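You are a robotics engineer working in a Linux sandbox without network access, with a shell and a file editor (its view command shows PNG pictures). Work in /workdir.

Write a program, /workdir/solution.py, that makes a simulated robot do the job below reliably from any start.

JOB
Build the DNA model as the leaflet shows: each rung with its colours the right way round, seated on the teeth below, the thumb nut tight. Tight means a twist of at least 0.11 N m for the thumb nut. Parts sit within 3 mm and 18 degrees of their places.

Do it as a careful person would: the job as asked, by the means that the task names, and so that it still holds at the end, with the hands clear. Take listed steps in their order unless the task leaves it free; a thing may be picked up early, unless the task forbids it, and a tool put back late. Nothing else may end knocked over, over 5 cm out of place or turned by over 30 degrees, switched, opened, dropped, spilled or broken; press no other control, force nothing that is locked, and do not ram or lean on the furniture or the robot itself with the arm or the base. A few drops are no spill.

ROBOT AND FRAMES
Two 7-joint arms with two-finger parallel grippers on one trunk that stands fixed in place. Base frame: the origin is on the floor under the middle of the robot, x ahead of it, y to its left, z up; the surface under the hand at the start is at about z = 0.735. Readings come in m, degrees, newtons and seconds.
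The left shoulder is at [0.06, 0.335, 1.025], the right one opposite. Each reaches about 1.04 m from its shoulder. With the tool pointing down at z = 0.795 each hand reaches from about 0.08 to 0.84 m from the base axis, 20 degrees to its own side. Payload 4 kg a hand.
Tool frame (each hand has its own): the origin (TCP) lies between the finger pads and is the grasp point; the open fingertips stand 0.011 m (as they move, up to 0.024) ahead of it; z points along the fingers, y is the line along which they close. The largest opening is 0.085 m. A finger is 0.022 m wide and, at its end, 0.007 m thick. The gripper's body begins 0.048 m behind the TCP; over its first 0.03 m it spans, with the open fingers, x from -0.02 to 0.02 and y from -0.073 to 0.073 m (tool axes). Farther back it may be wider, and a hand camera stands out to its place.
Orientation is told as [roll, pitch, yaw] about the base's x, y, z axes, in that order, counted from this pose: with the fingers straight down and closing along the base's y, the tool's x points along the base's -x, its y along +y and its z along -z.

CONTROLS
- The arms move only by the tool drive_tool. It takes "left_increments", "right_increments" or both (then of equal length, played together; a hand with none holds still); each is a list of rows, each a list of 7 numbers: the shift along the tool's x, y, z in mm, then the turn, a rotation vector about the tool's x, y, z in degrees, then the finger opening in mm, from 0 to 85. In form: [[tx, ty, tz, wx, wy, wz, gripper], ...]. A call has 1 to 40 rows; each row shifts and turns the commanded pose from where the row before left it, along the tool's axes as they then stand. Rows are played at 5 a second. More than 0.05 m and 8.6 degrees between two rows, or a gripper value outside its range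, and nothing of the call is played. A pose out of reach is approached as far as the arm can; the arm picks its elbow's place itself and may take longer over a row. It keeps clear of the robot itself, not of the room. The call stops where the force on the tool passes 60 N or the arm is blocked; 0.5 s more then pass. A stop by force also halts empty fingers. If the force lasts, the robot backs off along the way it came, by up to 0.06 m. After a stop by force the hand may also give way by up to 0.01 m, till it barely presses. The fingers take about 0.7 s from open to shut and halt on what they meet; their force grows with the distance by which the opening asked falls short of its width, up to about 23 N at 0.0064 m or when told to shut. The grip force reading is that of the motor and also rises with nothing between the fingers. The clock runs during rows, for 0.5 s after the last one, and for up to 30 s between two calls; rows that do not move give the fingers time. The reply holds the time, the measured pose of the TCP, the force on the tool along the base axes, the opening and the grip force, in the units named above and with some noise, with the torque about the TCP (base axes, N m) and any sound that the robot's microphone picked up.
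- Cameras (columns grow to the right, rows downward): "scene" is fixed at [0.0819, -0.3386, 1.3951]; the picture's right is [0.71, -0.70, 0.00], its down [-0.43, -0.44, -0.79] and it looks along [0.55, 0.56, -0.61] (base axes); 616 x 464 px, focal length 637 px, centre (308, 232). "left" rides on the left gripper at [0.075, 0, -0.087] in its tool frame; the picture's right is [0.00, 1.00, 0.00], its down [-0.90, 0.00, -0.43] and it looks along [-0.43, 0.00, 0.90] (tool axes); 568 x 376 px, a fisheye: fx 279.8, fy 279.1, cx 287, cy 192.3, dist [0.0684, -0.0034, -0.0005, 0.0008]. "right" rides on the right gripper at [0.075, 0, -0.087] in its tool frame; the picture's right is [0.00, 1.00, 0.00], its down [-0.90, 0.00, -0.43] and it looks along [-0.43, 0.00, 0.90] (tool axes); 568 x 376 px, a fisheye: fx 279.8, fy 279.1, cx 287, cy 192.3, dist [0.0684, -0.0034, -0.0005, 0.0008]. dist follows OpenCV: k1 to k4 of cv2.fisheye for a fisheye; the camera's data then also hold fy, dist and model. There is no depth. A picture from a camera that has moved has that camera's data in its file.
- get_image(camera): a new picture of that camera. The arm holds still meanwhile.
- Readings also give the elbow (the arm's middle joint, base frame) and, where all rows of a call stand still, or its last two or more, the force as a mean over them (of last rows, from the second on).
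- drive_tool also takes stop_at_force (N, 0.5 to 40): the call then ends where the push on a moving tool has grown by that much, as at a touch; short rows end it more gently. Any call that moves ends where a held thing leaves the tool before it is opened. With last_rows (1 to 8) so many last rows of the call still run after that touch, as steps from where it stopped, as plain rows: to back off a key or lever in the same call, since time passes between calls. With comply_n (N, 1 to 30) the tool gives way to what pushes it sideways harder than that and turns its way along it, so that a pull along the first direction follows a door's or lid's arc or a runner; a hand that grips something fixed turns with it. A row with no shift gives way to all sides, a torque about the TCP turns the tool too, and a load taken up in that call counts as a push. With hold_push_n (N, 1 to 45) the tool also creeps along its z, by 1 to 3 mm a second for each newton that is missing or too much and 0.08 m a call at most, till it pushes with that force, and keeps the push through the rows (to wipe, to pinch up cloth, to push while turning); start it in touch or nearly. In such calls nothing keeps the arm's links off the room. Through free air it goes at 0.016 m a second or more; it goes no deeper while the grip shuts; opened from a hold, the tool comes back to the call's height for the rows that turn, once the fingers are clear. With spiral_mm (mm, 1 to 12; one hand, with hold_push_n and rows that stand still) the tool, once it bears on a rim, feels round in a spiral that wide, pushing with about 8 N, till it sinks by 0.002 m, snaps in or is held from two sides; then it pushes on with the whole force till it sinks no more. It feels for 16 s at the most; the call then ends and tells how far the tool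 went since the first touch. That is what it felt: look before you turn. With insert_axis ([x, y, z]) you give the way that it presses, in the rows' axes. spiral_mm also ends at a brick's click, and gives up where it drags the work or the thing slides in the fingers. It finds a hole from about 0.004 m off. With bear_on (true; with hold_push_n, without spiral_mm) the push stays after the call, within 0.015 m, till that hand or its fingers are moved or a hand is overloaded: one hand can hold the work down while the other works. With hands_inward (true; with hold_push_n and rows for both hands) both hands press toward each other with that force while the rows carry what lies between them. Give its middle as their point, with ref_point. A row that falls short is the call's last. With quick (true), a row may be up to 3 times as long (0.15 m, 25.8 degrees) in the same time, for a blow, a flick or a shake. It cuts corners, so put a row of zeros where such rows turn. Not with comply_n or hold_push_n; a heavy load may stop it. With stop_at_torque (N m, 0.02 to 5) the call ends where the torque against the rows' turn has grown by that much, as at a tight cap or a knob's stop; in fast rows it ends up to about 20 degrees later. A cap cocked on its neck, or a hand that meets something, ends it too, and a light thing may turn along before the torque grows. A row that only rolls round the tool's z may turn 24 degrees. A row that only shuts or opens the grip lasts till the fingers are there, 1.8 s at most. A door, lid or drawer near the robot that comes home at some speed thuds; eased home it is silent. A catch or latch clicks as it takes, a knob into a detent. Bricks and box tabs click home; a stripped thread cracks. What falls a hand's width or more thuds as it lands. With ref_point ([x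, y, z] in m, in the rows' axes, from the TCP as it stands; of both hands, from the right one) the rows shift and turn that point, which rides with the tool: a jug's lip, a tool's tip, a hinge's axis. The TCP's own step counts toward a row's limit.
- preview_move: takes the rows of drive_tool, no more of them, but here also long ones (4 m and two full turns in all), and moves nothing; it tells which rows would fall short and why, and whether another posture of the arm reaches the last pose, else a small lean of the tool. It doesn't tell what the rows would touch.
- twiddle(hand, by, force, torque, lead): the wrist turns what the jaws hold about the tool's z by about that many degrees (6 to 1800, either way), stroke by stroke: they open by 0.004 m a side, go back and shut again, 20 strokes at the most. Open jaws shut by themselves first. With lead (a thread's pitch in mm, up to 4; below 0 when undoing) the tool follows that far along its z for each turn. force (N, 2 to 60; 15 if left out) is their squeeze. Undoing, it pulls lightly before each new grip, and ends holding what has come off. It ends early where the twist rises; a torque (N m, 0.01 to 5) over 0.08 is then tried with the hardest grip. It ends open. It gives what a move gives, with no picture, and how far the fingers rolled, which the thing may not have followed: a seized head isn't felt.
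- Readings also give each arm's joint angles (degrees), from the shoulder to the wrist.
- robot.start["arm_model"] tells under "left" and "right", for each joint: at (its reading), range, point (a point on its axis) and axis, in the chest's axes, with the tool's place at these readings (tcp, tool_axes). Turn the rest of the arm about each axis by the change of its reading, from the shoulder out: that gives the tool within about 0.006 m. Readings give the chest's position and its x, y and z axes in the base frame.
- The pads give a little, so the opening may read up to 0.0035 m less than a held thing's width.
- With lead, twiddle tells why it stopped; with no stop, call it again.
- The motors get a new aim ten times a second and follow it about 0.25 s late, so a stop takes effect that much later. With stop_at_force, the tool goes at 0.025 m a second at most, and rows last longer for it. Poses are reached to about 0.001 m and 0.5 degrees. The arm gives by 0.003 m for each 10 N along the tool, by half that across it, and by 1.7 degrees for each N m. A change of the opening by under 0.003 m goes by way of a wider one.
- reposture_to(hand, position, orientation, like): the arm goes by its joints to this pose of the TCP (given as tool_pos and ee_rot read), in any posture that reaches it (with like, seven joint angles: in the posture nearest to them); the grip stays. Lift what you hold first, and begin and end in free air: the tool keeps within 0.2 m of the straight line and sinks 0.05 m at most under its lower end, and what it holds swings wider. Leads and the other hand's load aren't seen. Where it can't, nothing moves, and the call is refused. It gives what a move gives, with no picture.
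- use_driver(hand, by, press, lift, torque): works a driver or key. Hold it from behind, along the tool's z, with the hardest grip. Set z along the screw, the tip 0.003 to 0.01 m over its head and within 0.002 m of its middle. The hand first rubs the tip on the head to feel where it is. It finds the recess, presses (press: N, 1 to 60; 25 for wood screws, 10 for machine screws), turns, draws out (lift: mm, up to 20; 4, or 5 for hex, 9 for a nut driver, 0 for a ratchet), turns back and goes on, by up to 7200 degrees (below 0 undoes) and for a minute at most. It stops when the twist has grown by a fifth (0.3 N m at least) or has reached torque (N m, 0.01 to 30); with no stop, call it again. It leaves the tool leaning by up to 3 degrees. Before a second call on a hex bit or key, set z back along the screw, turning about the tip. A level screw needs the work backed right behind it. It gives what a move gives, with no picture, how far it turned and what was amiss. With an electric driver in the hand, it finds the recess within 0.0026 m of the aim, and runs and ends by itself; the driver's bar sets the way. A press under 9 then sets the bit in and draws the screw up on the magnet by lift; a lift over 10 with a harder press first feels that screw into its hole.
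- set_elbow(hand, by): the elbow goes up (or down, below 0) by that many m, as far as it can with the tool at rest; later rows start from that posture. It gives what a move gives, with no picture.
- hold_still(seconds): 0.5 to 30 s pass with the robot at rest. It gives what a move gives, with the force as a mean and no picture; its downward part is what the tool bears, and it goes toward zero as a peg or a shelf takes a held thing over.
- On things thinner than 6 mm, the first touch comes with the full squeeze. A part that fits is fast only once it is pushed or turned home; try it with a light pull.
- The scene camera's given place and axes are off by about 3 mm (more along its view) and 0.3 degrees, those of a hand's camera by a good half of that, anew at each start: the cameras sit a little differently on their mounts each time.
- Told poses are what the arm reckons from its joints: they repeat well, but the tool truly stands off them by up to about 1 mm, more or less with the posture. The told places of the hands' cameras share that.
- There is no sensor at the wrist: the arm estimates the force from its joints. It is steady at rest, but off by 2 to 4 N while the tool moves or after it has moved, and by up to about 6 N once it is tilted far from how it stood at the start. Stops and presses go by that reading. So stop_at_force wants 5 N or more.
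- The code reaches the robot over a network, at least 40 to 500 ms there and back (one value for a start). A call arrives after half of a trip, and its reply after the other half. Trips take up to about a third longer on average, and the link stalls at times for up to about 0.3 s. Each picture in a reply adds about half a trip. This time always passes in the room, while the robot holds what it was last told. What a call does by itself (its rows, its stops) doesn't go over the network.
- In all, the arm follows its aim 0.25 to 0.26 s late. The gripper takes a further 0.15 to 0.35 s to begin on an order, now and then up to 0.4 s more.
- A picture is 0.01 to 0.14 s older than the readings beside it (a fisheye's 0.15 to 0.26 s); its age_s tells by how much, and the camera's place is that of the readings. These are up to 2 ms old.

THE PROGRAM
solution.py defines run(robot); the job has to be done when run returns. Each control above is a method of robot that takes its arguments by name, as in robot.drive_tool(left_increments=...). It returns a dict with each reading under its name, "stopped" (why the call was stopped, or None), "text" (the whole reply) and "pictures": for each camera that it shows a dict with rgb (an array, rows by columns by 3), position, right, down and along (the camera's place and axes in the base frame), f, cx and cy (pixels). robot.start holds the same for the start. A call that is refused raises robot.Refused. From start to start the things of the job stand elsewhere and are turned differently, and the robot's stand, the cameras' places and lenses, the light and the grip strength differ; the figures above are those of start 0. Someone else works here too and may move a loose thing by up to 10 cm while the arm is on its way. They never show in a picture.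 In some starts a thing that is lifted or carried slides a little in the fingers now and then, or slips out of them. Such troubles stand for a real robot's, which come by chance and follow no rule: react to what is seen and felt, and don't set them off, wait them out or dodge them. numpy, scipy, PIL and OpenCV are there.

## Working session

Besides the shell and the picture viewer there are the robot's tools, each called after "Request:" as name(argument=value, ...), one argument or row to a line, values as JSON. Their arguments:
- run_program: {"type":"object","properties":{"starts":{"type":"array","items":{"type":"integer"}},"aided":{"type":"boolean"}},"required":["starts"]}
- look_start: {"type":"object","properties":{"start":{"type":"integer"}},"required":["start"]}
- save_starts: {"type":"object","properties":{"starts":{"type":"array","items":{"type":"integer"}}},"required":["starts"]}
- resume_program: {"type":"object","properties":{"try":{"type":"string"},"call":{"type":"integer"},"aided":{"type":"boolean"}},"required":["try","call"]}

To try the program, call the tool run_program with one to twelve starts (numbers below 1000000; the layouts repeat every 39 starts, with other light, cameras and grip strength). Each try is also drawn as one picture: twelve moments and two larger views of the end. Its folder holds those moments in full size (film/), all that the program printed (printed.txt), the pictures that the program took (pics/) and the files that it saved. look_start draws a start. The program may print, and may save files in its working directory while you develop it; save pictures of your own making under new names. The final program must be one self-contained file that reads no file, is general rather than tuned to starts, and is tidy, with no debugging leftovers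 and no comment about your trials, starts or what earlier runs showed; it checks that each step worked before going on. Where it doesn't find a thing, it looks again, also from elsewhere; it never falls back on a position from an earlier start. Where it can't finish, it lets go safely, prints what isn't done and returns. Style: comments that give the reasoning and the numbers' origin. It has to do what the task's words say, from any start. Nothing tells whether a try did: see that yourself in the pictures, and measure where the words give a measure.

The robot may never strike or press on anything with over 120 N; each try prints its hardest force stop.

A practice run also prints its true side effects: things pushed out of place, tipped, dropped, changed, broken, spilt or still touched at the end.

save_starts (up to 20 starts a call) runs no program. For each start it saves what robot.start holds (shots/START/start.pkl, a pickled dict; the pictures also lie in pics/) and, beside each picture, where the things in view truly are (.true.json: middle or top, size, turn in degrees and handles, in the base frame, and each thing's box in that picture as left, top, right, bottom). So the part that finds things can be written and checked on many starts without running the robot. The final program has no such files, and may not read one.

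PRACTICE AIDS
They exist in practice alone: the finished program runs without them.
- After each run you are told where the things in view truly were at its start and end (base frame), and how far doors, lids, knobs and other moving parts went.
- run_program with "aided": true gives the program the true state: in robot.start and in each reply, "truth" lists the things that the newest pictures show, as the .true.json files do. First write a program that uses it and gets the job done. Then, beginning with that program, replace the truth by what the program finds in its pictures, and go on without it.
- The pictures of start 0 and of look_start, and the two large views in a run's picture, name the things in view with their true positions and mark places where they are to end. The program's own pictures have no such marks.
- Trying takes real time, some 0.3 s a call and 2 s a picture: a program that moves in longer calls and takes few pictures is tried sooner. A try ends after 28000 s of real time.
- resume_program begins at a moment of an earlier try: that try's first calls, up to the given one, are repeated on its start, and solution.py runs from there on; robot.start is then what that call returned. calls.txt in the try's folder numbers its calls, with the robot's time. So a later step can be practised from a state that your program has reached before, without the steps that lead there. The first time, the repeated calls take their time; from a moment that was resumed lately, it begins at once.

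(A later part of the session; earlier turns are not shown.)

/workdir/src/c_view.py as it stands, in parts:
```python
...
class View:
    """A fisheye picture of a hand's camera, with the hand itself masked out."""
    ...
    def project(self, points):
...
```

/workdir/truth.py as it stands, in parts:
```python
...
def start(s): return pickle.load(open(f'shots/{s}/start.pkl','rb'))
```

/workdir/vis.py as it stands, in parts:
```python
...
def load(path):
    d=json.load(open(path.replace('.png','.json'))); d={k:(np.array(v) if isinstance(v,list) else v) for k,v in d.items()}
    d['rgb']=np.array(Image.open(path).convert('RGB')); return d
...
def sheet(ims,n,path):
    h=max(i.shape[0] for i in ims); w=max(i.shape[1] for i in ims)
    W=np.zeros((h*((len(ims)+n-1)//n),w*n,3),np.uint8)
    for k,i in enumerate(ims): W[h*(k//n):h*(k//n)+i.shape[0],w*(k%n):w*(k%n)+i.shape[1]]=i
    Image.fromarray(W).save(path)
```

Request:
run_program(
  starts=[0,1,11],
  aided=true,
)

```text
start 0: the program ran to its end; ended at 2105 s after 936 calls; force stops 0; side effects: none; picture: runs/012_start0/film.png
truly, at the start (base frame, m): helix stand middle [0.588, 0.179, 0.842], turned 9.0 degrees; green and red rung middle [0.481, 0.541, 0.745], turned -141.0 degrees; blue and yellow rung middle [0.709, 0.5, 0.761], turned -91.0 degrees; green and red rung middle [0.626, 0.014, 0.761], turned -94.0 degrees; blue and yellow rung middle [0.538, 0.378, 0.761], turned -91.0 degrees; blue and yellow rung middle [0.708, 0.376, 0.761], turned -91.0 degrees; green and red rung middle [0.617, -0.11, 0.761], turned -94.0 degrees; blue and yellow rung middle [0.624, 0.501, 0.761], turned -91.0 degrees; green and red rung middle [0.541, 0.02, 0.761], turned -94.0 degrees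; green and red rung middle [0.711, 0.007, 0.761], turned -94.0 degrees; blue and yellow rung middle [0.623, 0.377, 0.761], turned -91.0 degrees; green and red rung middle [0.532, -0.104, 0.761], turned -94.0 degrees; thumb nut middle [0.702, -0.116, 0.758], turned -94.0 degrees; rung board middle [0.621, -0.048, 0.747], turned -94.0 degrees; folded blue t-shirt middle [0.626, -0.367, 0.766], turned -89.0 degrees; folded green t-shirt middle [0.628, -0.363, 0.745], turned -91.0 degrees
truly, at the end (base frame, m): helix stand middle [0.569, 0.143, 0.842], turned 7.0 degrees; green and red rung middle [0.569, 0.143, 0.881], turned 72.0 degrees; blue and yellow rung middle [0.393, 0.189, 0.745], turned -120.0 degrees; green and red rung middle [0.626, 0.014, 0.761], turned -94.0 degrees; blue and yellow rung middle [0.569, 0.143, 0.791], turned 43.0 degrees; blue and yellow rung middle [0.569, 0.143, 0.866], turned -143.0 degrees; green and red rung middle [0.569, 0.143, 0.806], turned -102.0 degrees; blue and yellow rung middle [0.569, 0.143, 0.836], turned -33.0 degrees; green and red rung middle [0.569, 0.143, 0.896], turned 106.0 degrees; green and red rung middle [0.569, 0.143, 0.851], turned -178.0 degrees; blue and yellow rung middle [0.569, 0.143, 0.821], turned -67.0 degrees; green and red rung middle [0.569, 0.144, 0.776], turned 8.0 degrees; thumb nut middle [0.702, -0.116, 0.758], turned -94.0 degrees; rung board middle [0.623, 0.438, 0.747], turned -91.0 degrees; folded blue t-shirt middle [0.626, -0.367, 0.766], turned -89.0 degrees; folded green t-shirt middle [0.628, -0.363, 0.745], turned -91.0 degrees
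Not done: 9 of 11 rungs are on and the nut is not tight, because a part is no longer where it was.

start 1: the program ran to its end; ended at 1725 s after 816 calls; force stops 0; side effects: none; picture: runs/012_start1/film.png
truly, at the start (base frame, m): helix stand middle [0.65, 0.141, 0.842], turned 176.0 degrees; green and red rung middle [0.441, 0.454, 0.745], turned 78.0 degrees; blue and yellow rung middle [0.667, 0.45, 0.756], turned 18.0 degrees; green and red rung middle [0.575, -0.028, 0.761], turned -90.0 degrees; blue and yellow rung middle [0.49, 0.308, 0.761], turned -90.0 degrees; blue and yellow rung middle [0.66, 0.308, 0.761], turned -90.0 degrees; green and red rung middle [0.575, -0.152, 0.761], turned -90.0 degrees; blue and yellow rung middle [0.518, 0.454, 0.753], turned -81.0 degrees; green and red rung middle [0.412, 0.0, 0.745], turned 117.0 degrees; green and red rung middle [0.66, -0.028, 0.761], turned -90.0 degrees; blue and yellow rung middle [0.575, 0.308, 0.761], turned -90.0 degrees; green and red rung middle [0.467, -0.217, 0.746], turned 135.0 degrees; thumb nut middle [0.647, -0.123, 0.75], turned 12.0 degrees; rung board middle [0.575, -0.09, 0.747], turned -90.0 degrees; folded blue t-shirt middle [0.575, -0.417, 0.766], turned -89.0 degrees; folded green t-shirt middle [0.578, -0.413, 0.745], turned -91.0 degrees
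truly, at the end (base frame, m): helix stand middle [0.65, 0.141, 0.842], turned 176.0 degrees; green and red rung middle [0.441, 0.454, 0.745], turned 78.0 degrees; blue and yellow rung middle [0.667, 0.451, 0.756], turned 18.0 degrees; green and red rung middle [0.65, 0.141, 0.777], turned 176.0 degrees; blue and yellow rung middle [0.651, 0.14, 0.792], turned -150.0 degrees; blue and yellow rung middle [0.65, 0.14, 0.837], turned 132.0 degrees; green and red rung middle [0.65, 0.14, 0.807], turned 63.0 degrees; blue and yellow rung middle [0.518, 0.454, 0.753], turned -81.0 degrees; green and red rung middle [0.412, 0.0, 0.745], turned 117.0 degrees; green and red rung middle [0.66, -0.028, 0.761], turned -90.0 degrees; blue and yellow rung middle [0.651, 0.14, 0.822], turned 98.0 degrees; green and red rung middle [0.467, -0.218, 0.746], turned 135.0 degrees; thumb nut middle [0.647, -0.123, 0.75], turned 12.0 degrees; rung board middle [0.575, 0.37, 0.747], turned -90.0 degrees; folded blue t-shirt middle [0.575, -0.417, 0.766], turned -89.0 degrees; folded green t-shirt middle [0.578, -0.413, 0.745], turned -91.0 degrees
Not done: 5 of 11 rungs are on and the nut is not tight, because a part is no longer where it was.

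start 11: the program ran to its end; ended at 1552 s after 802 calls; force stops 0; side effects: dna knob is still touched; picture: runs/012_start11/film.png
truly, at the start (base frame, m): helix stand middle [0.39, 0.145, 0.842], turned 126.0 degrees; green and red rung middle [0.493, 0.458, 0.761], turned -96.0 degrees; blue and yellow rung middle [0.681, 0.503, 0.745], turned 168.0 degrees; green and red rung middle [0.575, -0.028, 0.761], turned -90.0 degrees; blue and yellow rung middle [0.48, 0.335, 0.761], turned -96.0 degrees; blue and yellow rung middle [0.74, 0.306, 0.745], turned 100.0 degrees; green and red rung middle [0.575, -0.152, 0.761], turned -90.0 degrees; blue and yellow rung middle [0.578, 0.449, 0.761], turned -96.0 degrees; green and red rung middle [0.49, -0.028, 0.761], turned -90.0 degrees; green and red rung middle [0.711, -0.028, 0.745], turned 77.0 degrees; blue and yellow rung middle [0.564, 0.326, 0.761], turned -96.0 degrees; green and red rung middle [0.487, -0.202, 0.753], turned -39.0 degrees; thumb nut middle [0.66, -0.152, 0.758], turned -90.0 degrees; folded blue t-shirt middle [0.576, -0.417, 0.766], turned -89.0 degrees; folded green t-shirt middle [0.578, -0.413, 0.745], turned -91.0 degrees; rung board middle [0.575, -0.09, 0.747], turned -90.0 degrees
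truly, at the end (base frame, m): helix stand middle [0.39, 0.145, 0.842], turned 126.0 degrees; green and red rung middle [0.39, 0.145, 0.806], turned 16.0 degrees; blue and yellow rung middle [0.39, 0.145, 0.866], turned -24.0 degrees; green and red rung middle [0.39, 0.145, 0.881], turned -169.0 degrees; blue and yellow rung middle [0.39, 0.145, 0.836], turned 87.0 degrees; blue and yellow rung middle [0.39, 0.145, 0.911], turned 80.0 degrees; green and red rung middle [0.39, 0.145, 0.851], turned -58.0 degrees; blue and yellow rung middle [0.39, 0.145, 0.821], turned 52.0 degrees; green and red rung middle [0.39, 0.145, 0.896], turned -133.0 degrees; green and red rung middle [0.39, 0.145, 0.926], turned 115.0 degrees; blue and yellow rung middle [0.39, 0.145, 0.791], turned 161.0 degrees; green and red rung middle [0.39, 0.145, 0.776], turned 126.0 degrees; thumb nut middle [0.582, -0.175, 0.995], turned -90.0 degrees; rung board middle [0.575, -0.09, 0.747], turned -90.0 degrees; folded blue t-shirt middle [0.576, -0.417, 0.766], turned -89.0 degrees; folded green t-shirt middle [0.578, -0.413, 0.745], turned -91.0 degrees
Not done: 11 of 11 rungs are on and the nut is not tight, because nut.
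```

```bash
cd /workdir; head -62 runs/012_start11/log.txt | cut -c1-210; grep -h "poke" runs/012_*/log.txt | cut -c1-110 | awk '{print}' | head -60
```

```text
   5.8 cal left [159. 145. 119.] [ 1.2513  0.8426 -1.4298]
  22.5 cal right [160. 153. 128.] [ 3.1904  1.1861 -2.3657]
  28.4 === step 0 round 0 cpu 1
  63.3 survey 4 [390.1, 143.9, 735.0, 0.0, 0.0, 126.8] rrrryryyyryn
  63.3 way right direct 0.29 [487.3, -203.5, 752.1, -0.0, 0.8, -38.5] [-11.1, 1.6, 18.9, 180.0, 36.0, 172.0]
  80.2 examine 6 red [487.3, -202.3, 752.0, -0.0, 0.3, -39.1] 0 0.88 [ 0.   1.1 -0.1] TRUE green and d=[0.3, -0.3, -1.0] yaw -39.0 tilt 0
  86.1 closed 0.0216 19.8 [0.5, 0.2, 0.0, 0.2, 0.1, -0.2] [-0.4  0.9  1.3]
 100.8 in hand 8 [-0.4, 0.1, 0.3, 0.0, -0.3, 0.1] 0.88 TRUE green and d=[1.7, -2.6, -0.1] yaw 127.0 tilt 1
 100.8 rod 8 [390.5, 144.0, 735.2, -0.0, -0.2, 125.6] 0.96 [390.9 143.3 948.4] 0.95
 106.3 poke [0. 0. 0.] [ 0.7 -0.   0.4] [ 0.  -0.1 -8.5] [ 0.8  1.1 -0.9]
 113.9 seated [ 0.4 -0.3 -0.8] [2.1 1.1 0.8]
 119.7 top 0.86 1
 119.7 rod 10 [390.6, 144.0, 735.3, 0.1, 0.1, 125.7] 0.95 [390.7 144.3 948.8] 1.0
 119.7 check 10 [-0.7, 0.5, -1.5, 0.0, -0.1, 0.2] TRUE green and d=[0.7, -1.7, -1.1] yaw 126.0 tilt 0
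 119.7 === step 1 round 0 cpu 8
 168.4 survey 14 [389.7, 144.0, 735.0, 0.0, 0.0, 126.2] rrrryyyyryyrn
 168.4 way right direct 0.54 [563.9, 325.0, 759.3, 0.0, -0.2, -96.1] [11.1, -1.6, 18.9, 180.0, 36.0, -8.0]
 192.7 examine 16 yellow [564.5, 322.8, 760.7, 0.0, 0.0, -96.3] 0 0.89 [ 0.6 -2.2  1.4] TRUE blue and  d=[0.5, -3.2, -0.3] yaw -96.0 tilt 0
 198.7 closed 0.0216 19.9 [-0.2, 0.3, -0.3, -0.1, -0.3, 0.3] [1.  1.2 0.5]
 218.7 in hand 18 [-0.1, -0.0, -0.8, 0.0, -0.6, 0.0] 0.9 TRUE blue and  d=[-0.4, 0.4, 0.2] yaw 161.0 tilt 1
 218.7 rod 18 [390.7, 144.2, 735.0, -0.1, 0.2, 125.2] 0.94 [389.9 144.5 948.2] 0.96
 224.2 poke [0. 0. 0.] [ 0.3 -0.4  0.4] [-0.7  0.6 -9.1] [-0.3  2.   0.3]
 231.8 seated [-0.3  0.1  0. ] [-1.7  3.   2.9]
 237.7 top 0.82 1
 237.7 rod 20 [390.6, 144.3, 735.3, 0.0, -0.0, 125.3] 0.89 [390.8 144.4 948.8] 1.0
 237.7 check 20 [1.0, 0.2, -1.5, 0.0, -0.0, 0.8] TRUE blue and  d=[-0.3, -0.5, -0.8] yaw 161.0 tilt 0
 237.7 === step 2 round 0 cpu 15
 281.2 survey 24 [389.8, 143.8, 735.0, 0.0, 0.0, 126.0] rrrryyyryrn
 281.2 way left direct 0.8 [493.1, 458.5, 759.8, 0.0, -0.2, -96.6] [11.1, -1.6, 18.9, 180.0, 36.0, -8.0]
 307.8 examine 26 red [493.1, 459.2, 759.5, 0.0, -0.2, -96.7] 0 0.81 [-0.   0.7 -0.3] TRUE green and d=[0.1, 1.2, -1.5] yaw -96.0 tilt 0
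 313.9 closed 0.0216 19.9 [-0.3, 0.5, -0.0, 0.1, -0.2, -0.4] [-0.2  0.1  1.7]
 327.5 in hand 28 [0.2, 0.0, 0.1, 0.0, 0.9, 0.4] 0.82 TRUE green and d=[-0.3, 0.4, -1.0] yaw 15.0 tilt 0
 327.5 rod 28 [389.4, 146.0, 735.1, 0.2, -0.1, 125.8] 0.91 [390.2 146.1 948.5] 0.94
 332.9 poke [0. 0. 0.] [ 0.4 -0.6 -0.3] [-0.3  0.2 -7.7] [-1.4 -2.7  0.7]
 339.7 seated [ 0.2 -0.5  0.2] [-3.3 -2.3  3.3]
 345.4 top 0.81 1
 345.4 rod 30 [389.3, 146.0, 735.2, 0.0, -0.0, 125.5] 0.79 [389.5 146.  948.7] 0.93
 345.4 check 30 [1.5, -0.2, -1.4, -0.0, -0.1, 0.7] TRUE green and d=[1.0, 1.3, -0.4] yaw 15.0 tilt 0
 345.4 === step 3 round 0 cpu 22
 378.4 survey 34 [389.9, 143.7, 735.0, 0.0, 0.0, 126.3] rrryyyryn
 378.4 way left direct 0.73 [578.2, 449.0, 758.6, 0.0, -0.7, -96.7] [11.1, -1.6, 18.9, 180.0, 36.0, -8.0]
 404.0 examine 36 yellow [577.3, 449.1, 759.7, 0.0, -0.1, -96.6] 0 0.84 [-0.8  0.2  1.1] TRUE blue and  d=[-0.7, 0.1, -1.3] yaw -96.0 tilt 0
 410.0 closed 0.0216 19.4 [-0.2, 0.0, 0.1, 0.1, 0.1, 0.2] [ 0.7 -0.3  0.4]
 424.3 in hand 38 [1.6, 0.0, 0.3, 0.0, 0.2, 0.0] 0.8 TRUE blue and  d=[0.7, 2.1, 0.1] yaw 50.0 tilt 1
 424.3 rod 38 [389.1, 146.0, 734.5, 0.1, -0.1, 125.7] 0.88 [389.4 145.8 947.9] 0.94
 429.7 poke [0. 0. 0.] [ 0.1  1.1 -0.4] [ 0.4 -0.1 -7.8] [-0.2  0.5  3.3]
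 435.9 seated [-0.1  0.3 -1.1] [2.6 2.6 4.3]
 442.6 top 0.76 1
 442.6 rod 40 [388.9, 145.3, 734.7, 0.2, 0.0, 125.6] 0.76 [389.7 145.8 948.2] 0.98
 442.6 check 40 [0.9, -0.1, -1.4, 0.0, 0.1, 1.7] TRUE blue and  d=[0.3, 1.4, -0.5] yaw 51.0 tilt 0
 442.6 === step 4 round 0 cpu 30
 475.5 survey 44 [389.6, 143.8, 735.0, 0.0, 0.0, 126.0] rryryryyn
 475.5 way left direct 0.73 [479.1, 334.7, 759.0, -0.0, -0.6, -96.0] [-11.1, 1.6, 18.9, 180.0, 36.0, 172.0]
 496.9 examine 46 yellow [478.8, 335.8, 759.8, -0.0, 0.4, -96.4] 0 0.83 [-0.4  1.   0.8] TRUE blue and  d=[-0.2, 0.8, -1.2] yaw -96.0 tilt 0
 502.9 closed 0.0216 19.4 [-0.1, -0.1, 0.3, 0.0, 0.2, 0.1] [-1.3 -1.   2.5]
 516.3 in hand 48 [0.1, 0.1, 0.1, -0.0, -0.8, 0.0] 0.91 TRUE blue and  d=[0.2, 0.1, -0.9] yaw 83.0 tilt 1
 516.3 rod 48 [389.8, 145.5, 734.5, 0.0, -0.1, 126.5] 0.92 [390.1 145.5 947.9] 0.95
 521.9 poke [0. 0. 0.] [-0.1  0.9 -0.1] [ 0.  -0.7 -7.9] [ 0.1 -0.9  1.3]
 527.4 seated [ 0.1 -0.1 -0.4] [-0.6 -0.4  1.6]
 533.1 top 0.86 1
 533.1 rod 50 [389.9, 145.8, 733.2, -0.0, -0.2, 126.5] 0.79 [390.3 145.2 946.7] 1.0
 533.1 check 50 [0.1, 0.1, -0.9, -0.0, -0.0, 0.5] TRUE blue and  d=[0.2, 0.3, -1.0] yaw 85.0 tilt 0
 207.6 poke [0. 0. 0.] [-0.1 -0.2  0.7] [-0.4 -0.3 -8.3] [ 0.5 -0.4  0.1]
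 314.6 poke [0. 0. 0.] [-0.8 -0.5  0.1] [ 0.6  0.  -8.2] [-0.9 -1.7 -0.8]
 423.0 poke [0. 0. 0.] [0.4 0.1 0.6] [ 0.1 -0.1 -8. ] [1.1 0.3 4.8]
 608.1 poke [0. 0. 0.] [-0.1 -0.3 -0.4] [ 0.2  0.1 -7.5] [ 1.9 -0.9  3. ]
 813.4 poke [0. 0. 0.] [-0.3  1.2 -0.3] [ 0.1 -0.5 -7.3] [ 1.1 -1.6  3.2]
 923.9 poke [0. 0. 0.] [ 0.3 -0.3  0.3] [-0.3  0.2 -8.3] [ 0.5 -1.3  1.8]
1044.8 poke [0. 0. 0.] [ 0.5 -0.3  0. ] [-0.7  0.1 -8.6] [-0.7  0.6  0.3]
1147.5 poke [0. 0. 0.] [-0.1  0.2 -0.2] [ 0.5  0.1 -7.5] [-3.8 -1.9  0.4]
1351.8 poke [0. 0. 0.] [-0.1  0.5  0.9] [ 0.3 -0.4 -8.2] [ 2.5 -2.4  2. ]
 530.8 poke [0. 0. 0.] [-0.1  0.1  0.1] [ 0.   0.2 -8.1] [-0.2  0.1  2.4]
 628.7 poke [0. 0. 0.] [-0.1 -0.8 -0.3] [ 0.2  1.  -7.7] [-0.3  1.5  1.3]
 733.4 poke [0. 0. 0.] [ 0.2 -0.1 -0.1] [ 0.  -0.6 -2.4] [-1.7  1.7  8.5]
 739.0 poke [1.7 0.  0. ] [-0.2 -0.3  0.6] [ 0.1  0.1 -8.1] [-0.5  0.7  0. ]
 837.5 poke [0. 0. 0.] [-0.4  0.6  0.6] [ 0.1  0.  -9. ] [-0.9  0.3  2.3]
1041.4 poke [0. 0. 0.] [-0.6  0.7 -0.2] [ 0.2 -0.3 -8.1] [ 0.9 -1.3  1.7]
 106.3 poke [0. 0. 0.] [ 0.7 -0.   0.4] [ 0.  -0.1 -8.5] [ 0.8  1.1 -0.9]
 224.2 poke [0. 0. 0.] [ 0.3 -0.4  0.4] [-0.7  0.6 -9.1] [-0.3  2.   0.3]
 332.9 poke [0. 0. 0.] [ 0.4 -0.6 -0.3] [-0.3  0.2 -7.7] [-1.4 -2.7  0.7]
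 429.7 poke [0. 0. 0.] [ 0.1  1.1 -0.4] [ 0.4 -0.1 -7.8] [-0.2  0.5  3.3]
 521.9 poke [0. 0. 0.] [-0.1  0.9 -0.1] [ 0.  -0.7 -7.9] [ 0.1 -0.9  1.3]
 609.4 poke [0. 0. 0.] [0.6 0.5 0.1] [-0.3 -1.1 -6.5] [ 1.3 -0.9  2.4]
 921.2 poke [0. 0. 0.] [0.3 0.2 0.3] [-0.1  0.2 -7.4] [ 1.5 -0.9  0.4]
1026.4 poke [0. 0. 0.] [-1.  -0.2  0.1] [-0.2  0.1 -8.1] [-0.6 -1.2  2.6]
1118.1 poke [0. 0. 0.] [-0.5 -0.4  0.3] [ 0.2 -0.1 -7.7] [-0.2 -0.3  2.1]
1290.7 poke [0. 0. 0.] [-0.3 -0.4 -0.1] [ 0.2  0.3 -7.4] [-1.4 -0.1  3.4]
1465.2 poke [0. 0. 0.] [ 0.1 -0.1  0.2] [ 0.5  0.3 -7.7] [ 1.   1.2 -1.2]
```

```bash
cd /workdir && for s in 0 1 11; do echo == $s; grep -E "SETBACK|stopped|move stand|roll in" runs/012_start$s/log.txt | cut -c1-170 | uniq -f1 -c | head -14; done; grep -h examine runs/012_start1/log.txt | cut -c1-200 | tail -14;  grep -h examine runs/012_start0/log.txt | cut -c1-200 | tail -12
```

```text
== 0
      1   71.6 move stand [589.0, 180.5, 735.0, 0.0, 0.0, 9.0] [568.0, 144.1, 735.0, 0.0, 0.0, 9.0] -0.2903 -0.1779
     10  510.8 SETBACK a part is no longer where it was
== 1
      5   89.3 SETBACK a part is no longer where it was
      1  630.1 SETBACK the left arm fell short
     10 1117.3 SETBACK a part is no longer where it was
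== 11
      2  694.6 SETBACK a part is no longer where it was
      1 1551.5 SETBACK nut
 809.0 examine 72 yellow [575.3, 307.8, 760.0, -0.0, 0.1, -89.8] 0 0.82 [-0.9  0.8  2.1] TRUE blue and  d=[0.3, -0.2, -1.0] yaw -90.0 tilt 0
 910.3 examine 82 yellow [660.7, 308.7, 761.2, -0.0, -0.2, -90.1] 0 0.88 [-0.8  2.1  2.8] TRUE blue and  d=[0.7, 0.7, 0.2] yaw -90.0 tilt 0
 927.8 examine 84 yellow [661.0, 307.7, 761.7, -0.0, -0.7, -89.8] 0 0.88 [ 0.3 -1.   0.5] TRUE blue and  d=[1.0, -0.3, 0.7] yaw -90.0 tilt 0
1015.2 examine 90 yellow [439.7, 149.4, 744.1, -0.0, -0.1, 60.4] 0 0.77 [ 1.   2.2 -0.1] TRUE blue and  d=[0.7, 0.4, -0.9] yaw 60.0 tilt 0
1117.3 examine 100 red [431.8, 455.2, 779.9, -0.0, -0.4, 78.0] 80 0.15 [6.2 3.4 2.1] TRUE green and d=[-9.2, 1.2, 34.9] yaw 78.0 tilt 0
1188.9 examine 106 red [432.5, 454.5, 780.5, 0.0, -0.2, 78.0] 90 0.18 [7.3 2.5 2.2] TRUE green and d=[-8.5, 0.5, 35.5] yaw 78.0 tilt 0
1257.1 examine 112 red [402.9, -7.4, 776.4, -0.2, -1.7, 121.2] 110 0.03 [4.8 3.7 0.6] TRUE green and d=[-9.1, -7.4, 31.4] yaw 117.0 tilt 0
1327.8 examine 118 red [407.5, -12.1, 776.6, -0.0, -3.6, 118.3] 80 0.08 [6.  4.5 1.7] TRUE green and d=[-4.5, -12.1, 31.6] yaw 117.0 tilt 0
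1391.0 examine 124 red [407.8, -15.6, 773.9, -0.0, -3.4, 118.5] -90 0.04 [ 4.8  2.5 -0.1] TRUE green and d=[-4.2, -15.6, 28.9] yaw 117.0 tilt 0
1454.3 examine 130 red [399.3, -12.4, 772.5, 0.0, 4.1, 113.3] -10 0.06 [-1.  -0.7 -0.4] TRUE green and d=[-12.7, -12.4, 27.5] yaw 117.0 tilt 0
1521.5 examine 136 red [396.2, -10.5, 776.2, -0.1, -2.9, 119.1] 90 0.01 [-1.2  0.7  0.1] TRUE green and d=[-15.8, -10.5, 31.2] yaw 117.0 tilt 0
1587.4 examine 142 red [431.4, 451.5, 779.0, -0.0, -0.8, 77.5] 90 0.11 [ 6.  -0.4  1.1] TRUE green and d=[-9.6, -2.5, 34.0] yaw 78.0 tilt 0
1660.5 examine 148 red [431.6, 451.1, 779.5, 0.0, 0.3, 78.5] 90 0.21 [ 6.4 -1.1  2. ] TRUE green and d=[-9.4, -2.9, 34.5] yaw 78.0 tilt 0
1722.1 examine 154 red [424.3, 438.5, 782.4, -0.0, -1.5, 78.6] 100 0.03 [ 2.7 -1.4 -0. ] TRUE green and d=[-16.7, -15.5, 37.4] yaw 78.0 tilt 0
1322.6 examine 110 red [359.6, -99.9, 743.5, -0.0, -0.1, 30.0] 0 0.79 [ 2.2  1.6 -0.9] TRUE green and d=[1.6, 1.1, -1.5] yaw 30.0 tilt 0
1426.9 examine 120 yellow [709.9, 502.1, 761.0, -0.0, 0.2, -90.8] 0 0.92 [ 5.5  2.7 -8.4] TRUE blue and  d=[0.9, 2.1, 0.0] yaw -91.0 tilt 0
1445.8 examine 122 yellow [710.3, 501.2, 760.7, -0.0, -0.4, -90.6] 0 0.87 [ 0.5 -1.  -0.3] TRUE blue and  d=[1.3, 1.2, -0.3] yaw -91.0 tilt 0
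1533.8 examine 128 yellow [358.6, 150.5, 744.4, 0.0, 0.7, -120.2] 0 0.0 [ 0.1 -0.1 -0. ] TRUE blue and  d=[-34.4, -38.5, -0.6] yaw -120.0 tilt 0
1603.8 examine 134 yellow [389.2, 206.5, 772.2, -0.0, 2.8, -121.1] -40 0.05 [ 3.  -2.3  1.3] TRUE blue and  d=[-3.8, 17.5, 27.2] yaw -120.0 tilt 0
1673.2 examine 140 yellow [389.2, 206.3, 772.0, -0.0, 3.1, -121.6] -40 0.04 [ 2.8 -2.2  1.5] TRUE blue and  d=[-3.8, 17.3, 27.0] yaw -120.0 tilt 0
1741.4 examine 146 yellow [389.1, 206.6, 772.1, -0.1, 3.2, -122.1] -120 0.06 [ 3.  -2.3  1. ] TRUE blue and  d=[-3.9, 17.6, 27.1] yaw -120.0 tilt 0
1808.3 examine 152 yellow [392.3, 205.5, 772.9, -0.1, 1.9, -120.6] 100 0.13 [ 6.  -2.9  2.6] TRUE blue and  d=[-0.7, 16.5, 27.9] yaw -120.0 tilt 0
1889.8 examine 158 yellow [389.0, 208.3, 772.4, -0.0, -0.7, -117.0] 70 0.14 [ 2.5 -0.3  1.8] TRUE blue and  d=[-4.0, 19.3, 27.4] yaw -120.0 tilt 0
1947.9 examine 164 yellow [388.5, 206.9, 771.4, 0.0, -0.2, -117.2] 80 0.1 [ 1.9 -1.6  1. ] TRUE blue and  d=[-4.5, 17.9, 26.4] yaw -120.0 tilt 0
2016.1 examine 170 yellow [391.7, 204.0, 772.4, -0.1, 1.1, -119.5] -130 0.14 [ 5.  -4.5  2.3] TRUE blue and  d=[-1.3, 15.0, 27.4] yaw -120.0 tilt 0
2100.2 examine 176 yellow [387.4, 208.0, 770.5, -0.0, 1.1, -119.8] -70 0.05 [ 1.2 -0.8  0.1] TRUE blue and  d=[-5.6, 19.0, 25.5] yaw -120.0 tilt 0
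```

```bash
cd /workdir && grep -B6 -A6 "fell short" runs/012_start1/log.txt | cut -c1-200; grep -h -E "set down|^ *[0-9.]+ down" runs/012_start*/log.txt | cut -c1-160 | head -12; grep -h -E "check" runs/012_start*/log.txt | awk '{print $4,$5,$6,$9}' | tr '\n' ' '; echo; grep -h "in hand" runs/012_start*/log.txt | awk '{print $5,$7,$9,$10,$11}' | tr '\n' ' '; grep -h -A12 "move stand" runs/012_start0/log.txt | cut -c1-170
```

```text
 574.6 way left direct 0.72 [490.4, 306.9, 758.2, 0.0, -1.2, -90.0] [11.1, -1.6, 18.9, 180.0, 36.0, -8.0]
 603.3 examine 52 yellow [489.8, 306.9, 760.9, 0.0, -0.3, -90.0] 0 0.82 [-0.6  0.1  2.7] TRUE blue and  d=[-0.2, -1.1, -0.1] yaw -90.0 tilt 0
 609.4 closed 0.0218 40.0 [-0.1, 1.1, 0.1, -0.1, -0.0, -0.0] [1.1 3.9 1.3]
 623.0 in hand 54 [-0.4, 0.1, -0.1, -0.0, -0.2, 0.1] 0.88 TRUE blue and  d=[-1.8, -0.2, 0.4] yaw -151.0 tilt 0
 623.0 rod 54 [649.9, 139.6, 735.8, 0.2, 0.3, 175.1] 0.95 [648.9 140.4 949.2] 0.93
 628.7 poke [0. 0. 0.] [-0.1 -0.8 -0.3] [ 0.2  1.  -7.7] [-0.3  1.5  1.3]
 630.1 SETBACK the left arm fell short
 634.9 === step 1 round 1 cpu 65
 648.6 top 0.85 1
 648.6 rod 56 [650.2, 140.4, 736.1, 0.2, 0.0, 175.9] 0.88 [650.  141.2 949.6] 0.95
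 648.6 check 56 [1.3, -0.0, -1.2, -0.0, -0.1, -1.1] TRUE blue and  d=[-1.2, -0.5, 0.3] yaw -151.0 tilt 0
 648.6 === step 2 round 0 cpu 66
 679.0 survey 60 [650.7, 138.7, 735.0, 0.0, 0.0, 175.2] rryryrrryyrn
 708.2 set down [360.0, -100.0, 744.5, 0.0, 0.0, -150.0] [380.4, -88.3, 762.5, -180.0, 0.0, -150.0]
 718.5 down [-0.7, -1.1, 0.3, 0.0, 0.1, -0.3] [ 0.6 -0.7  1.3]
1237.0 set down [360.0, -100.0, 744.5, 0.0, 0.0, 30.0] [360.0, -100.0, 762.5, 180.0, 0.0, 30.0]
1252.9 down [-0.2, -0.0, -0.1, 0.0, 0.0, 0.0] [-0.1 -0.3  1. ]
1458.0 set down [360.0, 150.0, 744.5, 0.0, 0.0, -120.0] [366.1, 160.6, 764.4, 180.0, 36.0, -120.0]
1469.9 down [-0.5, 0.0, -0.8, -0.1, 0.1, -0.0] [-1.3  0.9  3.9]
 417.5 set down [320.0, 200.0, 744.5, 0.0, 0.0, 0.0] [343.5, 200.0, 762.5, 180.0, 0.0, 180.0]
 427.5 down [-0.5, -0.7, 0.4, 0.1, 0.1, 0.2] [-0.3 -0.1  1.7]
 938.9 set down [440.0, 150.0, 744.5, 0.0, 0.0, 60.0] [428.2, 129.6, 762.5, 180.0, 0.0, 60.0]
 954.0 down [-0.3, -0.3, -0.6, 0.0, 0.0, 0.2] [1.1 1.3 1.3]
 830.3 set down [320.0, -200.0, 745.1, -10.0, 0.0, 0.0] [282.6, -196.5, 764.8, -169.7, -14.8, 177.3]
 843.1 down [-0.1, -0.5, -2.0, -0.0, -0.0, 0.3] [0.  0.1 6.5]
[-0.7, 0.5, -1.6, -0.9] [-0.2, -0.1, -1.8, 0.6] [0.3, -0.3, -1.6, -0.5] [-0.5, 0.1, -0.7, 0.3] [0.5, 0.3, -1.0, -0.6] [0.0, -0.0, -1.2, 0.3] [0.6, -0.1, -1.0, 0.1] [0.1, -0.1, -1.2, 1.5] [-0.3, -0.1, -1.3, 0.4] [1.8, 0.1, -0.9, -0.5] [1.3, -0.0, -1.2, -1.1] [-0.6, -0.8, -1.7, -0.7] [0.8, -0.3, -1.3, -0.3] [0.8, -0.4, -0.9, -0.1] [-0.7, 0.5, -1.5, 0.2] [1.0, 0.2, -1.5, 0.8] [1.5, -0.2, -1.4, 0.7] [0.9, -0.1, -1.4, 1.7] [0.1, 0.1, -0.9, 0.5] [-0.7, -0.2, -1.5, 1.4] [0.0, -0.2, -1.2, 0.6] [0.4, 0.2, -1.1, -0.4] [-0.0, -0.3, -0.9, -0.7] [0.3, 0.2, -1.4, 0.3] [-0.4, -0.2, -0.3, 0.7] 
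[-1.0, -0.4, -0.4, 2.5] 0.85 [0.2, 0.3, -0.2, 0.2] 0.82 [-0.8, 0.1, -0.4, 3.3] 0.69 [-0.8, 0.1, -0.3, 0.2] 0.81 [-1.1, -0.0, -0.2, 3.5] 0.75 [0.7, 0.1, 0.4, 0.4] 0.72 [0.7, 0.3, -0.7, -0.2] 0.81 [-0.8, 0.0, -0.5, 7.4] 0.67 [0.6, -0.2, 0.1, 0.3] 0.82 [-0.0, -0.3, 0.4, 0.2] 0.88 [-0.4, -0.1, -0.2, 0.1] 0.88 [-0.0, 0.8, -0.0, 0.8] 0.78 [-0.4, 0.7, -0.9, -0.3] 0.77 [0.1, 1.1, 0.1, 0.2] 0.83 [-0.4, 0.3, -0.3, 0.1] 0.88 [-0.1, -0.8, -0.6, 0.0] 0.9 [0.2, 0.1, 0.9, 0.4] 0.82 [1.6, 0.3, 0.2, 0.0] 0.8 [0.1, 0.1, -0.8, 0.0] 0.91 [1.1, -0.6, -0.2, 0.2] 0.88 [0.3, 0.1, 0.5, 0.2] 0.82 [1.1, 0.4, -0.2, -0.1] 0.69 [-0.2, -0.2, -0.1, 0.9] 0.77 [1.0, 0.5, 0.2, 0.5] 0.83 [-0.7, 0.2, -0.0, 0.2] 0.91   71.6 move stand [589.0, 180.5, 735.0, 0.0, 0.0, 9.0] [568.0, 144.1, 735.0, 0.0, 0.0, 9.0] -0.2903 -0.1779
 101.6 rod 6 [589.2, 180.1, 735.2, 0.0, -0.3, 9.3] 0.97 [588.1 179.7 948.4] 0.95
 108.9 closed 0.0076 22.3 [-0.8, -0.0, -0.5, -0.1, -0.3, 0.1] [-0.7 -0.9 -0.4]
 114.9 === step 0 round 1 cpu 7
 147.6 survey 10 [569.2, 144.4, 735.0, 0.0, 0.0, 7.3] rryrryryyyryrn
 147.6 way left direct 0.79 [531.4, -103.9, 760.2, -0.0, -1.1, -94.4] [-11.1, 1.6, 18.9, 180.0, 36.0, 172.0]
 172.9 examine 12 red [533.1, -102.5, 759.7, -0.0, 0.3, -94.2] 0 0.88 [ 1.8  1.4 -0.5] TRUE green and d=[1.1, 1.5, -1.3] yaw -94.0 tilt 0
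 180.3 closed 0.0216 22.4 [-0.7, 0.6, -0.1, 0.3, 0.2, -0.2] [ 2.5 -0.9  3.8]
 200.8 in hand 14 [-1.0, 0.1, -0.4, -0.0, -0.4, 2.5] 0.85 TRUE green and d=[-0.1, 0.8, -0.3] yaw 10.0 tilt 0
 200.8 rod 14 [570.2, 143.8, 734.6, -0.0, -0.2, 7.4] 0.95 [569.5 143.8 947.7] 0.94
 207.6 poke [0. 0. 0.] [-0.1 -0.2  0.7] [-0.4 -0.3 -8.3] [ 0.5 -0.4  0.1]
 216.3 seated [0.5 0.  2.8] [-1.9 -0.4  8.6]
 224.4 top 0.81 1
```

```bash
cd /workdir && awk '$2>620 && $2<637' runs/012_start1/calls.txt; grep -h -B3 -A5 "7.4\] 0.67" runs/012_start0/log.txt | cut -c1-170; grep -h seated runs/012_start*/log.txt | awk '{$1="";$2="";print}' | tr '\n' ';'
```

```text
289 621.0 s drive_tool
290 621.2 s get_image
291 623.0 s drive_tool
292 623.1 s get_image
293 625.0 s drive_tool
294 625.9 s drive_tool
295 626.8 s drive_tool
296 628.7 s drive_tool
297 630.1 s drive_tool
298 632.2 s drive_tool
299 633.2 s drive_tool
300 634.9 s drive_tool
301 635.0 s preview_move
1092.9 way left direct 0.24 [480.9, 541.9, 745.6, -0.0, -0.6, -141.1] [-11.1, 1.6, 18.9, 180.0, 36.0, 172.0]
1118.3 examine 94 red [481.1, 542.9, 743.6, -0.0, 0.2, -140.6] 0 0.67 [ 0.2  1.  -1.9] TRUE green and d=[0.1, 1.9, -1.4] yaw -141.0 tilt 0
1125.5 closed 0.0216 23.1 [0.1, -0.7, -0.1, -0.1, 0.3, -0.1] [1.3 0.8 4.9]
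1140.6 in hand 96 [-0.8, -0.1, 0.0, 0.1, -0.5, 7.4] 0.67 TRUE green and d=[0.8, 0.6, -0.5] yaw 75.0 tilt 1
1140.6 rod 96 [570.2, 143.8, 732.6, -0.1, -0.0, 10.3] 0.75 [570.2 144.5 946.1] 0.9
1147.5 poke [0. 0. 0.] [-0.1  0.2 -0.2] [ 0.5  0.1 -7.5] [-3.8 -1.9  0.4]
1152.5 seated [ 0.3 -0.2 -0.4] [-3.9 -2.1  0.6]
1159.6 top 0.72 1
1159.6 rod 98 [570.3, 144.8, 731.9, 0.2, -0.1, 10.4] 0.7 [570.3 144.1 945.4] 0.98
  [0.5 0. 2.8] [-1.9 -0.4 8.6];  [-0.1 -0.3 -0.2] [-4.3 -3. 2. ];  [-0.2 -0.6 0.7] [2.4 0.3 3.2];  [ 0.1 -0.3 -0.1] [ 2.9 -5. 3.3];  [0.1 0.2 0.4] [ 2.2 -2.2 1.7];  [-0.2 -0.5 -0.1] [ 1.4 -1.2 2.4];  [-0.1 0. -0.7] [-1.1 -0.6 -0.5];  [ 0.3 -0.2 -0.4] [-3.9 -2.1 0.6];  [-0. -0.3 -0.4] [ 1. -1. 2.1];  [-0. -0.1 -0.4] [0.5 1.5 2.5];  [-0. -0.3 -0.4] [-2.6 -0.4 2.1];  [0.1 0.4 0.3] [3.3 1.3 1.6];  [ 0.6 0.1 -0.1] [1.8 0.7 2. ];  [ 0.4 -0.3 -0.8] [2.1 1.1 0.8];  [-0.3 0.1 0. ] [-1.7 3. 2.9];  [ 0.2 -0.5 0.2] [-3.3 -2.3 3.3];  [-0.1 0.3 -1.1] [2.6 2.6 4.3];  [ 0.1 -0.1 -0.4] [-0.6 -0.4 1.6];  [ 0.2 -0.4 -0.3] [ 1.7 -2.5 1.7];  [-0.1 0.1 -0.7] [ 3.5 -0.1 0.1];  [ 0.2 0.2 -0.4] [-3. -0.7 3.1];  [ 0.1 -0. -0.2] [-3.2 -3. 3.6];  [0.4 0. 0.1] [-1.8 0.7 3.8];  [-0.3 0.5 0.1] [ 1.5 -0.8 -0.1];
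```

```bash
cd /workdir && cp solution.py sol_v1.py && cat > solution.py <<'E'
def run(robot):
    print(robot.start['text'][:700])
    print(robot.hold_still(seconds=1)['text'][:500])
    robot.get_image(camera='left'); robot.get_image(camera='scene')
E
```

```text
(no output)
```

Request:
resume_program(
  try="012_start1",
  call=297,
)

```text
start 1: the program ran to its end; ended at 632 s after 3 calls; force stops 0; side effects: dna rung is still touched; picture: runs/013_start1/film.png
truly, at the start (base frame, m): helix stand middle [0.65, 0.141, 0.842], turned 176.0 degrees; green and red rung middle [0.441, 0.454, 0.745], turned 78.0 degrees; blue and yellow rung middle [0.667, 0.45, 0.756], turned 18.0 degrees; green and red rung middle [0.575, -0.028, 0.761], turned -90.0 degrees; blue and yellow rung middle [0.49, 0.308, 0.761], turned -90.0 degrees; blue and yellow rung middle [0.66, 0.308, 0.761], turned -90.0 degrees; green and red rung middle [0.575, -0.152, 0.761], turned -90.0 degrees; blue and yellow rung middle [0.518, 0.454, 0.753], turned -81.0 degrees; green and red rung middle [0.412, 0.0, 0.745], turned 117.0 degrees; green and red rung middle [0.66, -0.028, 0.761], turned -90.0 degrees; blue and yellow rung middle [0.575, 0.308, 0.761], turned -90.0 degrees; green and red rung middle [0.467, -0.217, 0.746], turned 135.0 degrees; thumb nut middle [0.647, -0.123, 0.75], turned 12.0 degrees; rung board middle [0.575, -0.09, 0.747], turned -90.0 degrees; folded blue t-shirt middle [0.575, -0.417, 0.766], turned -89.0 degrees; folded green t-shirt middle [0.578, -0.413, 0.745], turned -91.0 degrees
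truly, at the end (base frame, m): helix stand middle [0.65, 0.14, 0.842], turned 176.0 degrees; green and red rung middle [0.441, 0.454, 0.745], turned 78.0 degrees; blue and yellow rung middle [0.667, 0.45, 0.756], turned 18.0 degrees; green and red rung middle [0.65, 0.14, 0.777], turned 176.0 degrees; blue and yellow rung middle [0.65, 0.14, 0.915], turned -149.0 degrees; blue and yellow rung middle [0.66, 0.308, 0.761], turned -90.0 degrees; green and red rung middle [0.575, -0.152, 0.761], turned -90.0 degrees; blue and yellow rung middle [0.518, 0.454, 0.753], turned -81.0 degrees; green and red rung middle [0.412, 0.0, 0.745], turned 117.0 degrees; green and red rung middle [0.66, -0.028, 0.761], turned -90.0 degrees; blue and yellow rung middle [0.575, 0.308, 0.761], turned -90.0 degrees; green and red rung middle [0.467, -0.218, 0.746], turned 135.0 degrees; thumb nut middle [0.647, -0.123, 0.75], turned 12.0 degrees; helix leaflet middle [0.904, 0.146, 0.868], turned -93.0 degrees; rung board middle [0.575, -0.09, 0.747], turned -90.0 degrees; rung board middle [0.575, 0.37, 0.747], turned -90.0 degrees
time: 630.1
left_tool_pos: [0.6389, 0.1354, 0.9564]
left_ee_rot: [0.1, -38.3, 21.3]
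left_force: [-6.5, 7.2, 30.1]
left_wrist_torque: [0.09, -0.19, -0.11]
left_gripper_width: 0.0218
left_grip_force: 39.8
left_joint angles: [6.5, 40.2, -44.5, 92.0, 74.9, 62.3, 77.4]
left_elbow: [0.3271, 0.307, 1.3492]
right_tool_pos: [0.2993, -0.4488, 1.0298]
right_ee_rot: [0.0, -0.1, 0.2]
right_force: [0.8, 0.0, 0.2]
right_wrist_torque: [-0.02, 0.11, 0.08]
right_gripper_width: 0.0256
right_grip_force: 0.1
right_joint angles: [-98.0, 36.5, -111.6, 112.0, 33.8, 84.3, 158.2]
right_elbow: [0.0121, -0.571, 1.3659]
left joints allow a turn about the tool's z of: [100.0, -350.0]
chest position: [-0.0009, 0.0001, 1.0
time: 631.8
left_tool_pos: [0.6384, 0.1354, 0.9339]
left_ee_rot: [0.4, -36.3, 20.9]
left_force: [0.2, 1.9, 3.1]
left_mean force: [-2.23, 3.67, 11.37]
left_wrist_torque: [0.05, 0.06, 0.13]
left_gripper_width: 0.0218
left_grip_force: 39.9
left_joint angles: [6.2, 42.1, -44.3, 92.2, 74.9, 61.2, 77.2]
left_elbow: [0.338, 0.307, 1.34]
right_tool_pos: [0.3002, -0.4486, 1.0294]
right_ee_rot: [0.0, 0.0, 0.2]
right_force: [0.1, 0.3, 1.4]
right_mean force: [0.54, 0.22, 0.86]
right_wrist_torque: [-0.07, 0.
```

```bash
cd /workdir && cat >> dev.py <<'E'
import pickle,json
def loadviews(run):
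    """views of a run, by number (1-based)"""
    M=[]
    with open(f'/workdir/runs/{run}/views.pkl','rb') as f:
        while True:
            try: M.append(pickle.load(f))
            except EOFError: break
    F=[f for f in sorted(glob.glob(f'/workdir/runs/{run}/pics/*.png'),key=lambda f:int(f.split('/')[-1].split('_')[0])) if not f.split('/')[-1].startswith('000')]
    F=F[len(F)-len(M):]
    def get(n):
        m=M[n-1]; rgb=np.array(Image.open(F[n-1]).convert('RGB')); assert rgb.sum()==m['sum'],(rgb.sum(),m['sum'])
        v=View(dict(m['lens'],rgb=rgb),m['opening'],m['err'],m['wood']); v.truth=m['truth']; v.hand=m['hand']; v.t=m['t']; v.raw=rgb; v.width=m['opening']
        return v
    get.n=len(M); get.M=M
    return get
def crop(v,p,w=60,h=60,f=4):
    u=np.round(v.project(np.array(p))).astype(int); im=np.pad(v.raw,((200,200),(200,200),(0,0)))
    return cv2.resize(im[u[1]+200-h:u[1]+200+h,u[0]+200-w:u[0]+200+w],None,fx=f,fy=f,interpolation=cv2.INTER_CUBIC)
E
python - <<'E'
import os; os.chdir('/workdir')
from dev import *
g=loadviews('012_start1')
sheet([crop(g(53),[.65,.14,.94],50,70,4),crop(g(54),[.65,.14,.94],50,70,4),cv2.resize(g(54).raw,None,fx=1.2,fy=1.2)],3,'v/a.png')
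E
```

```text
(no output)
```

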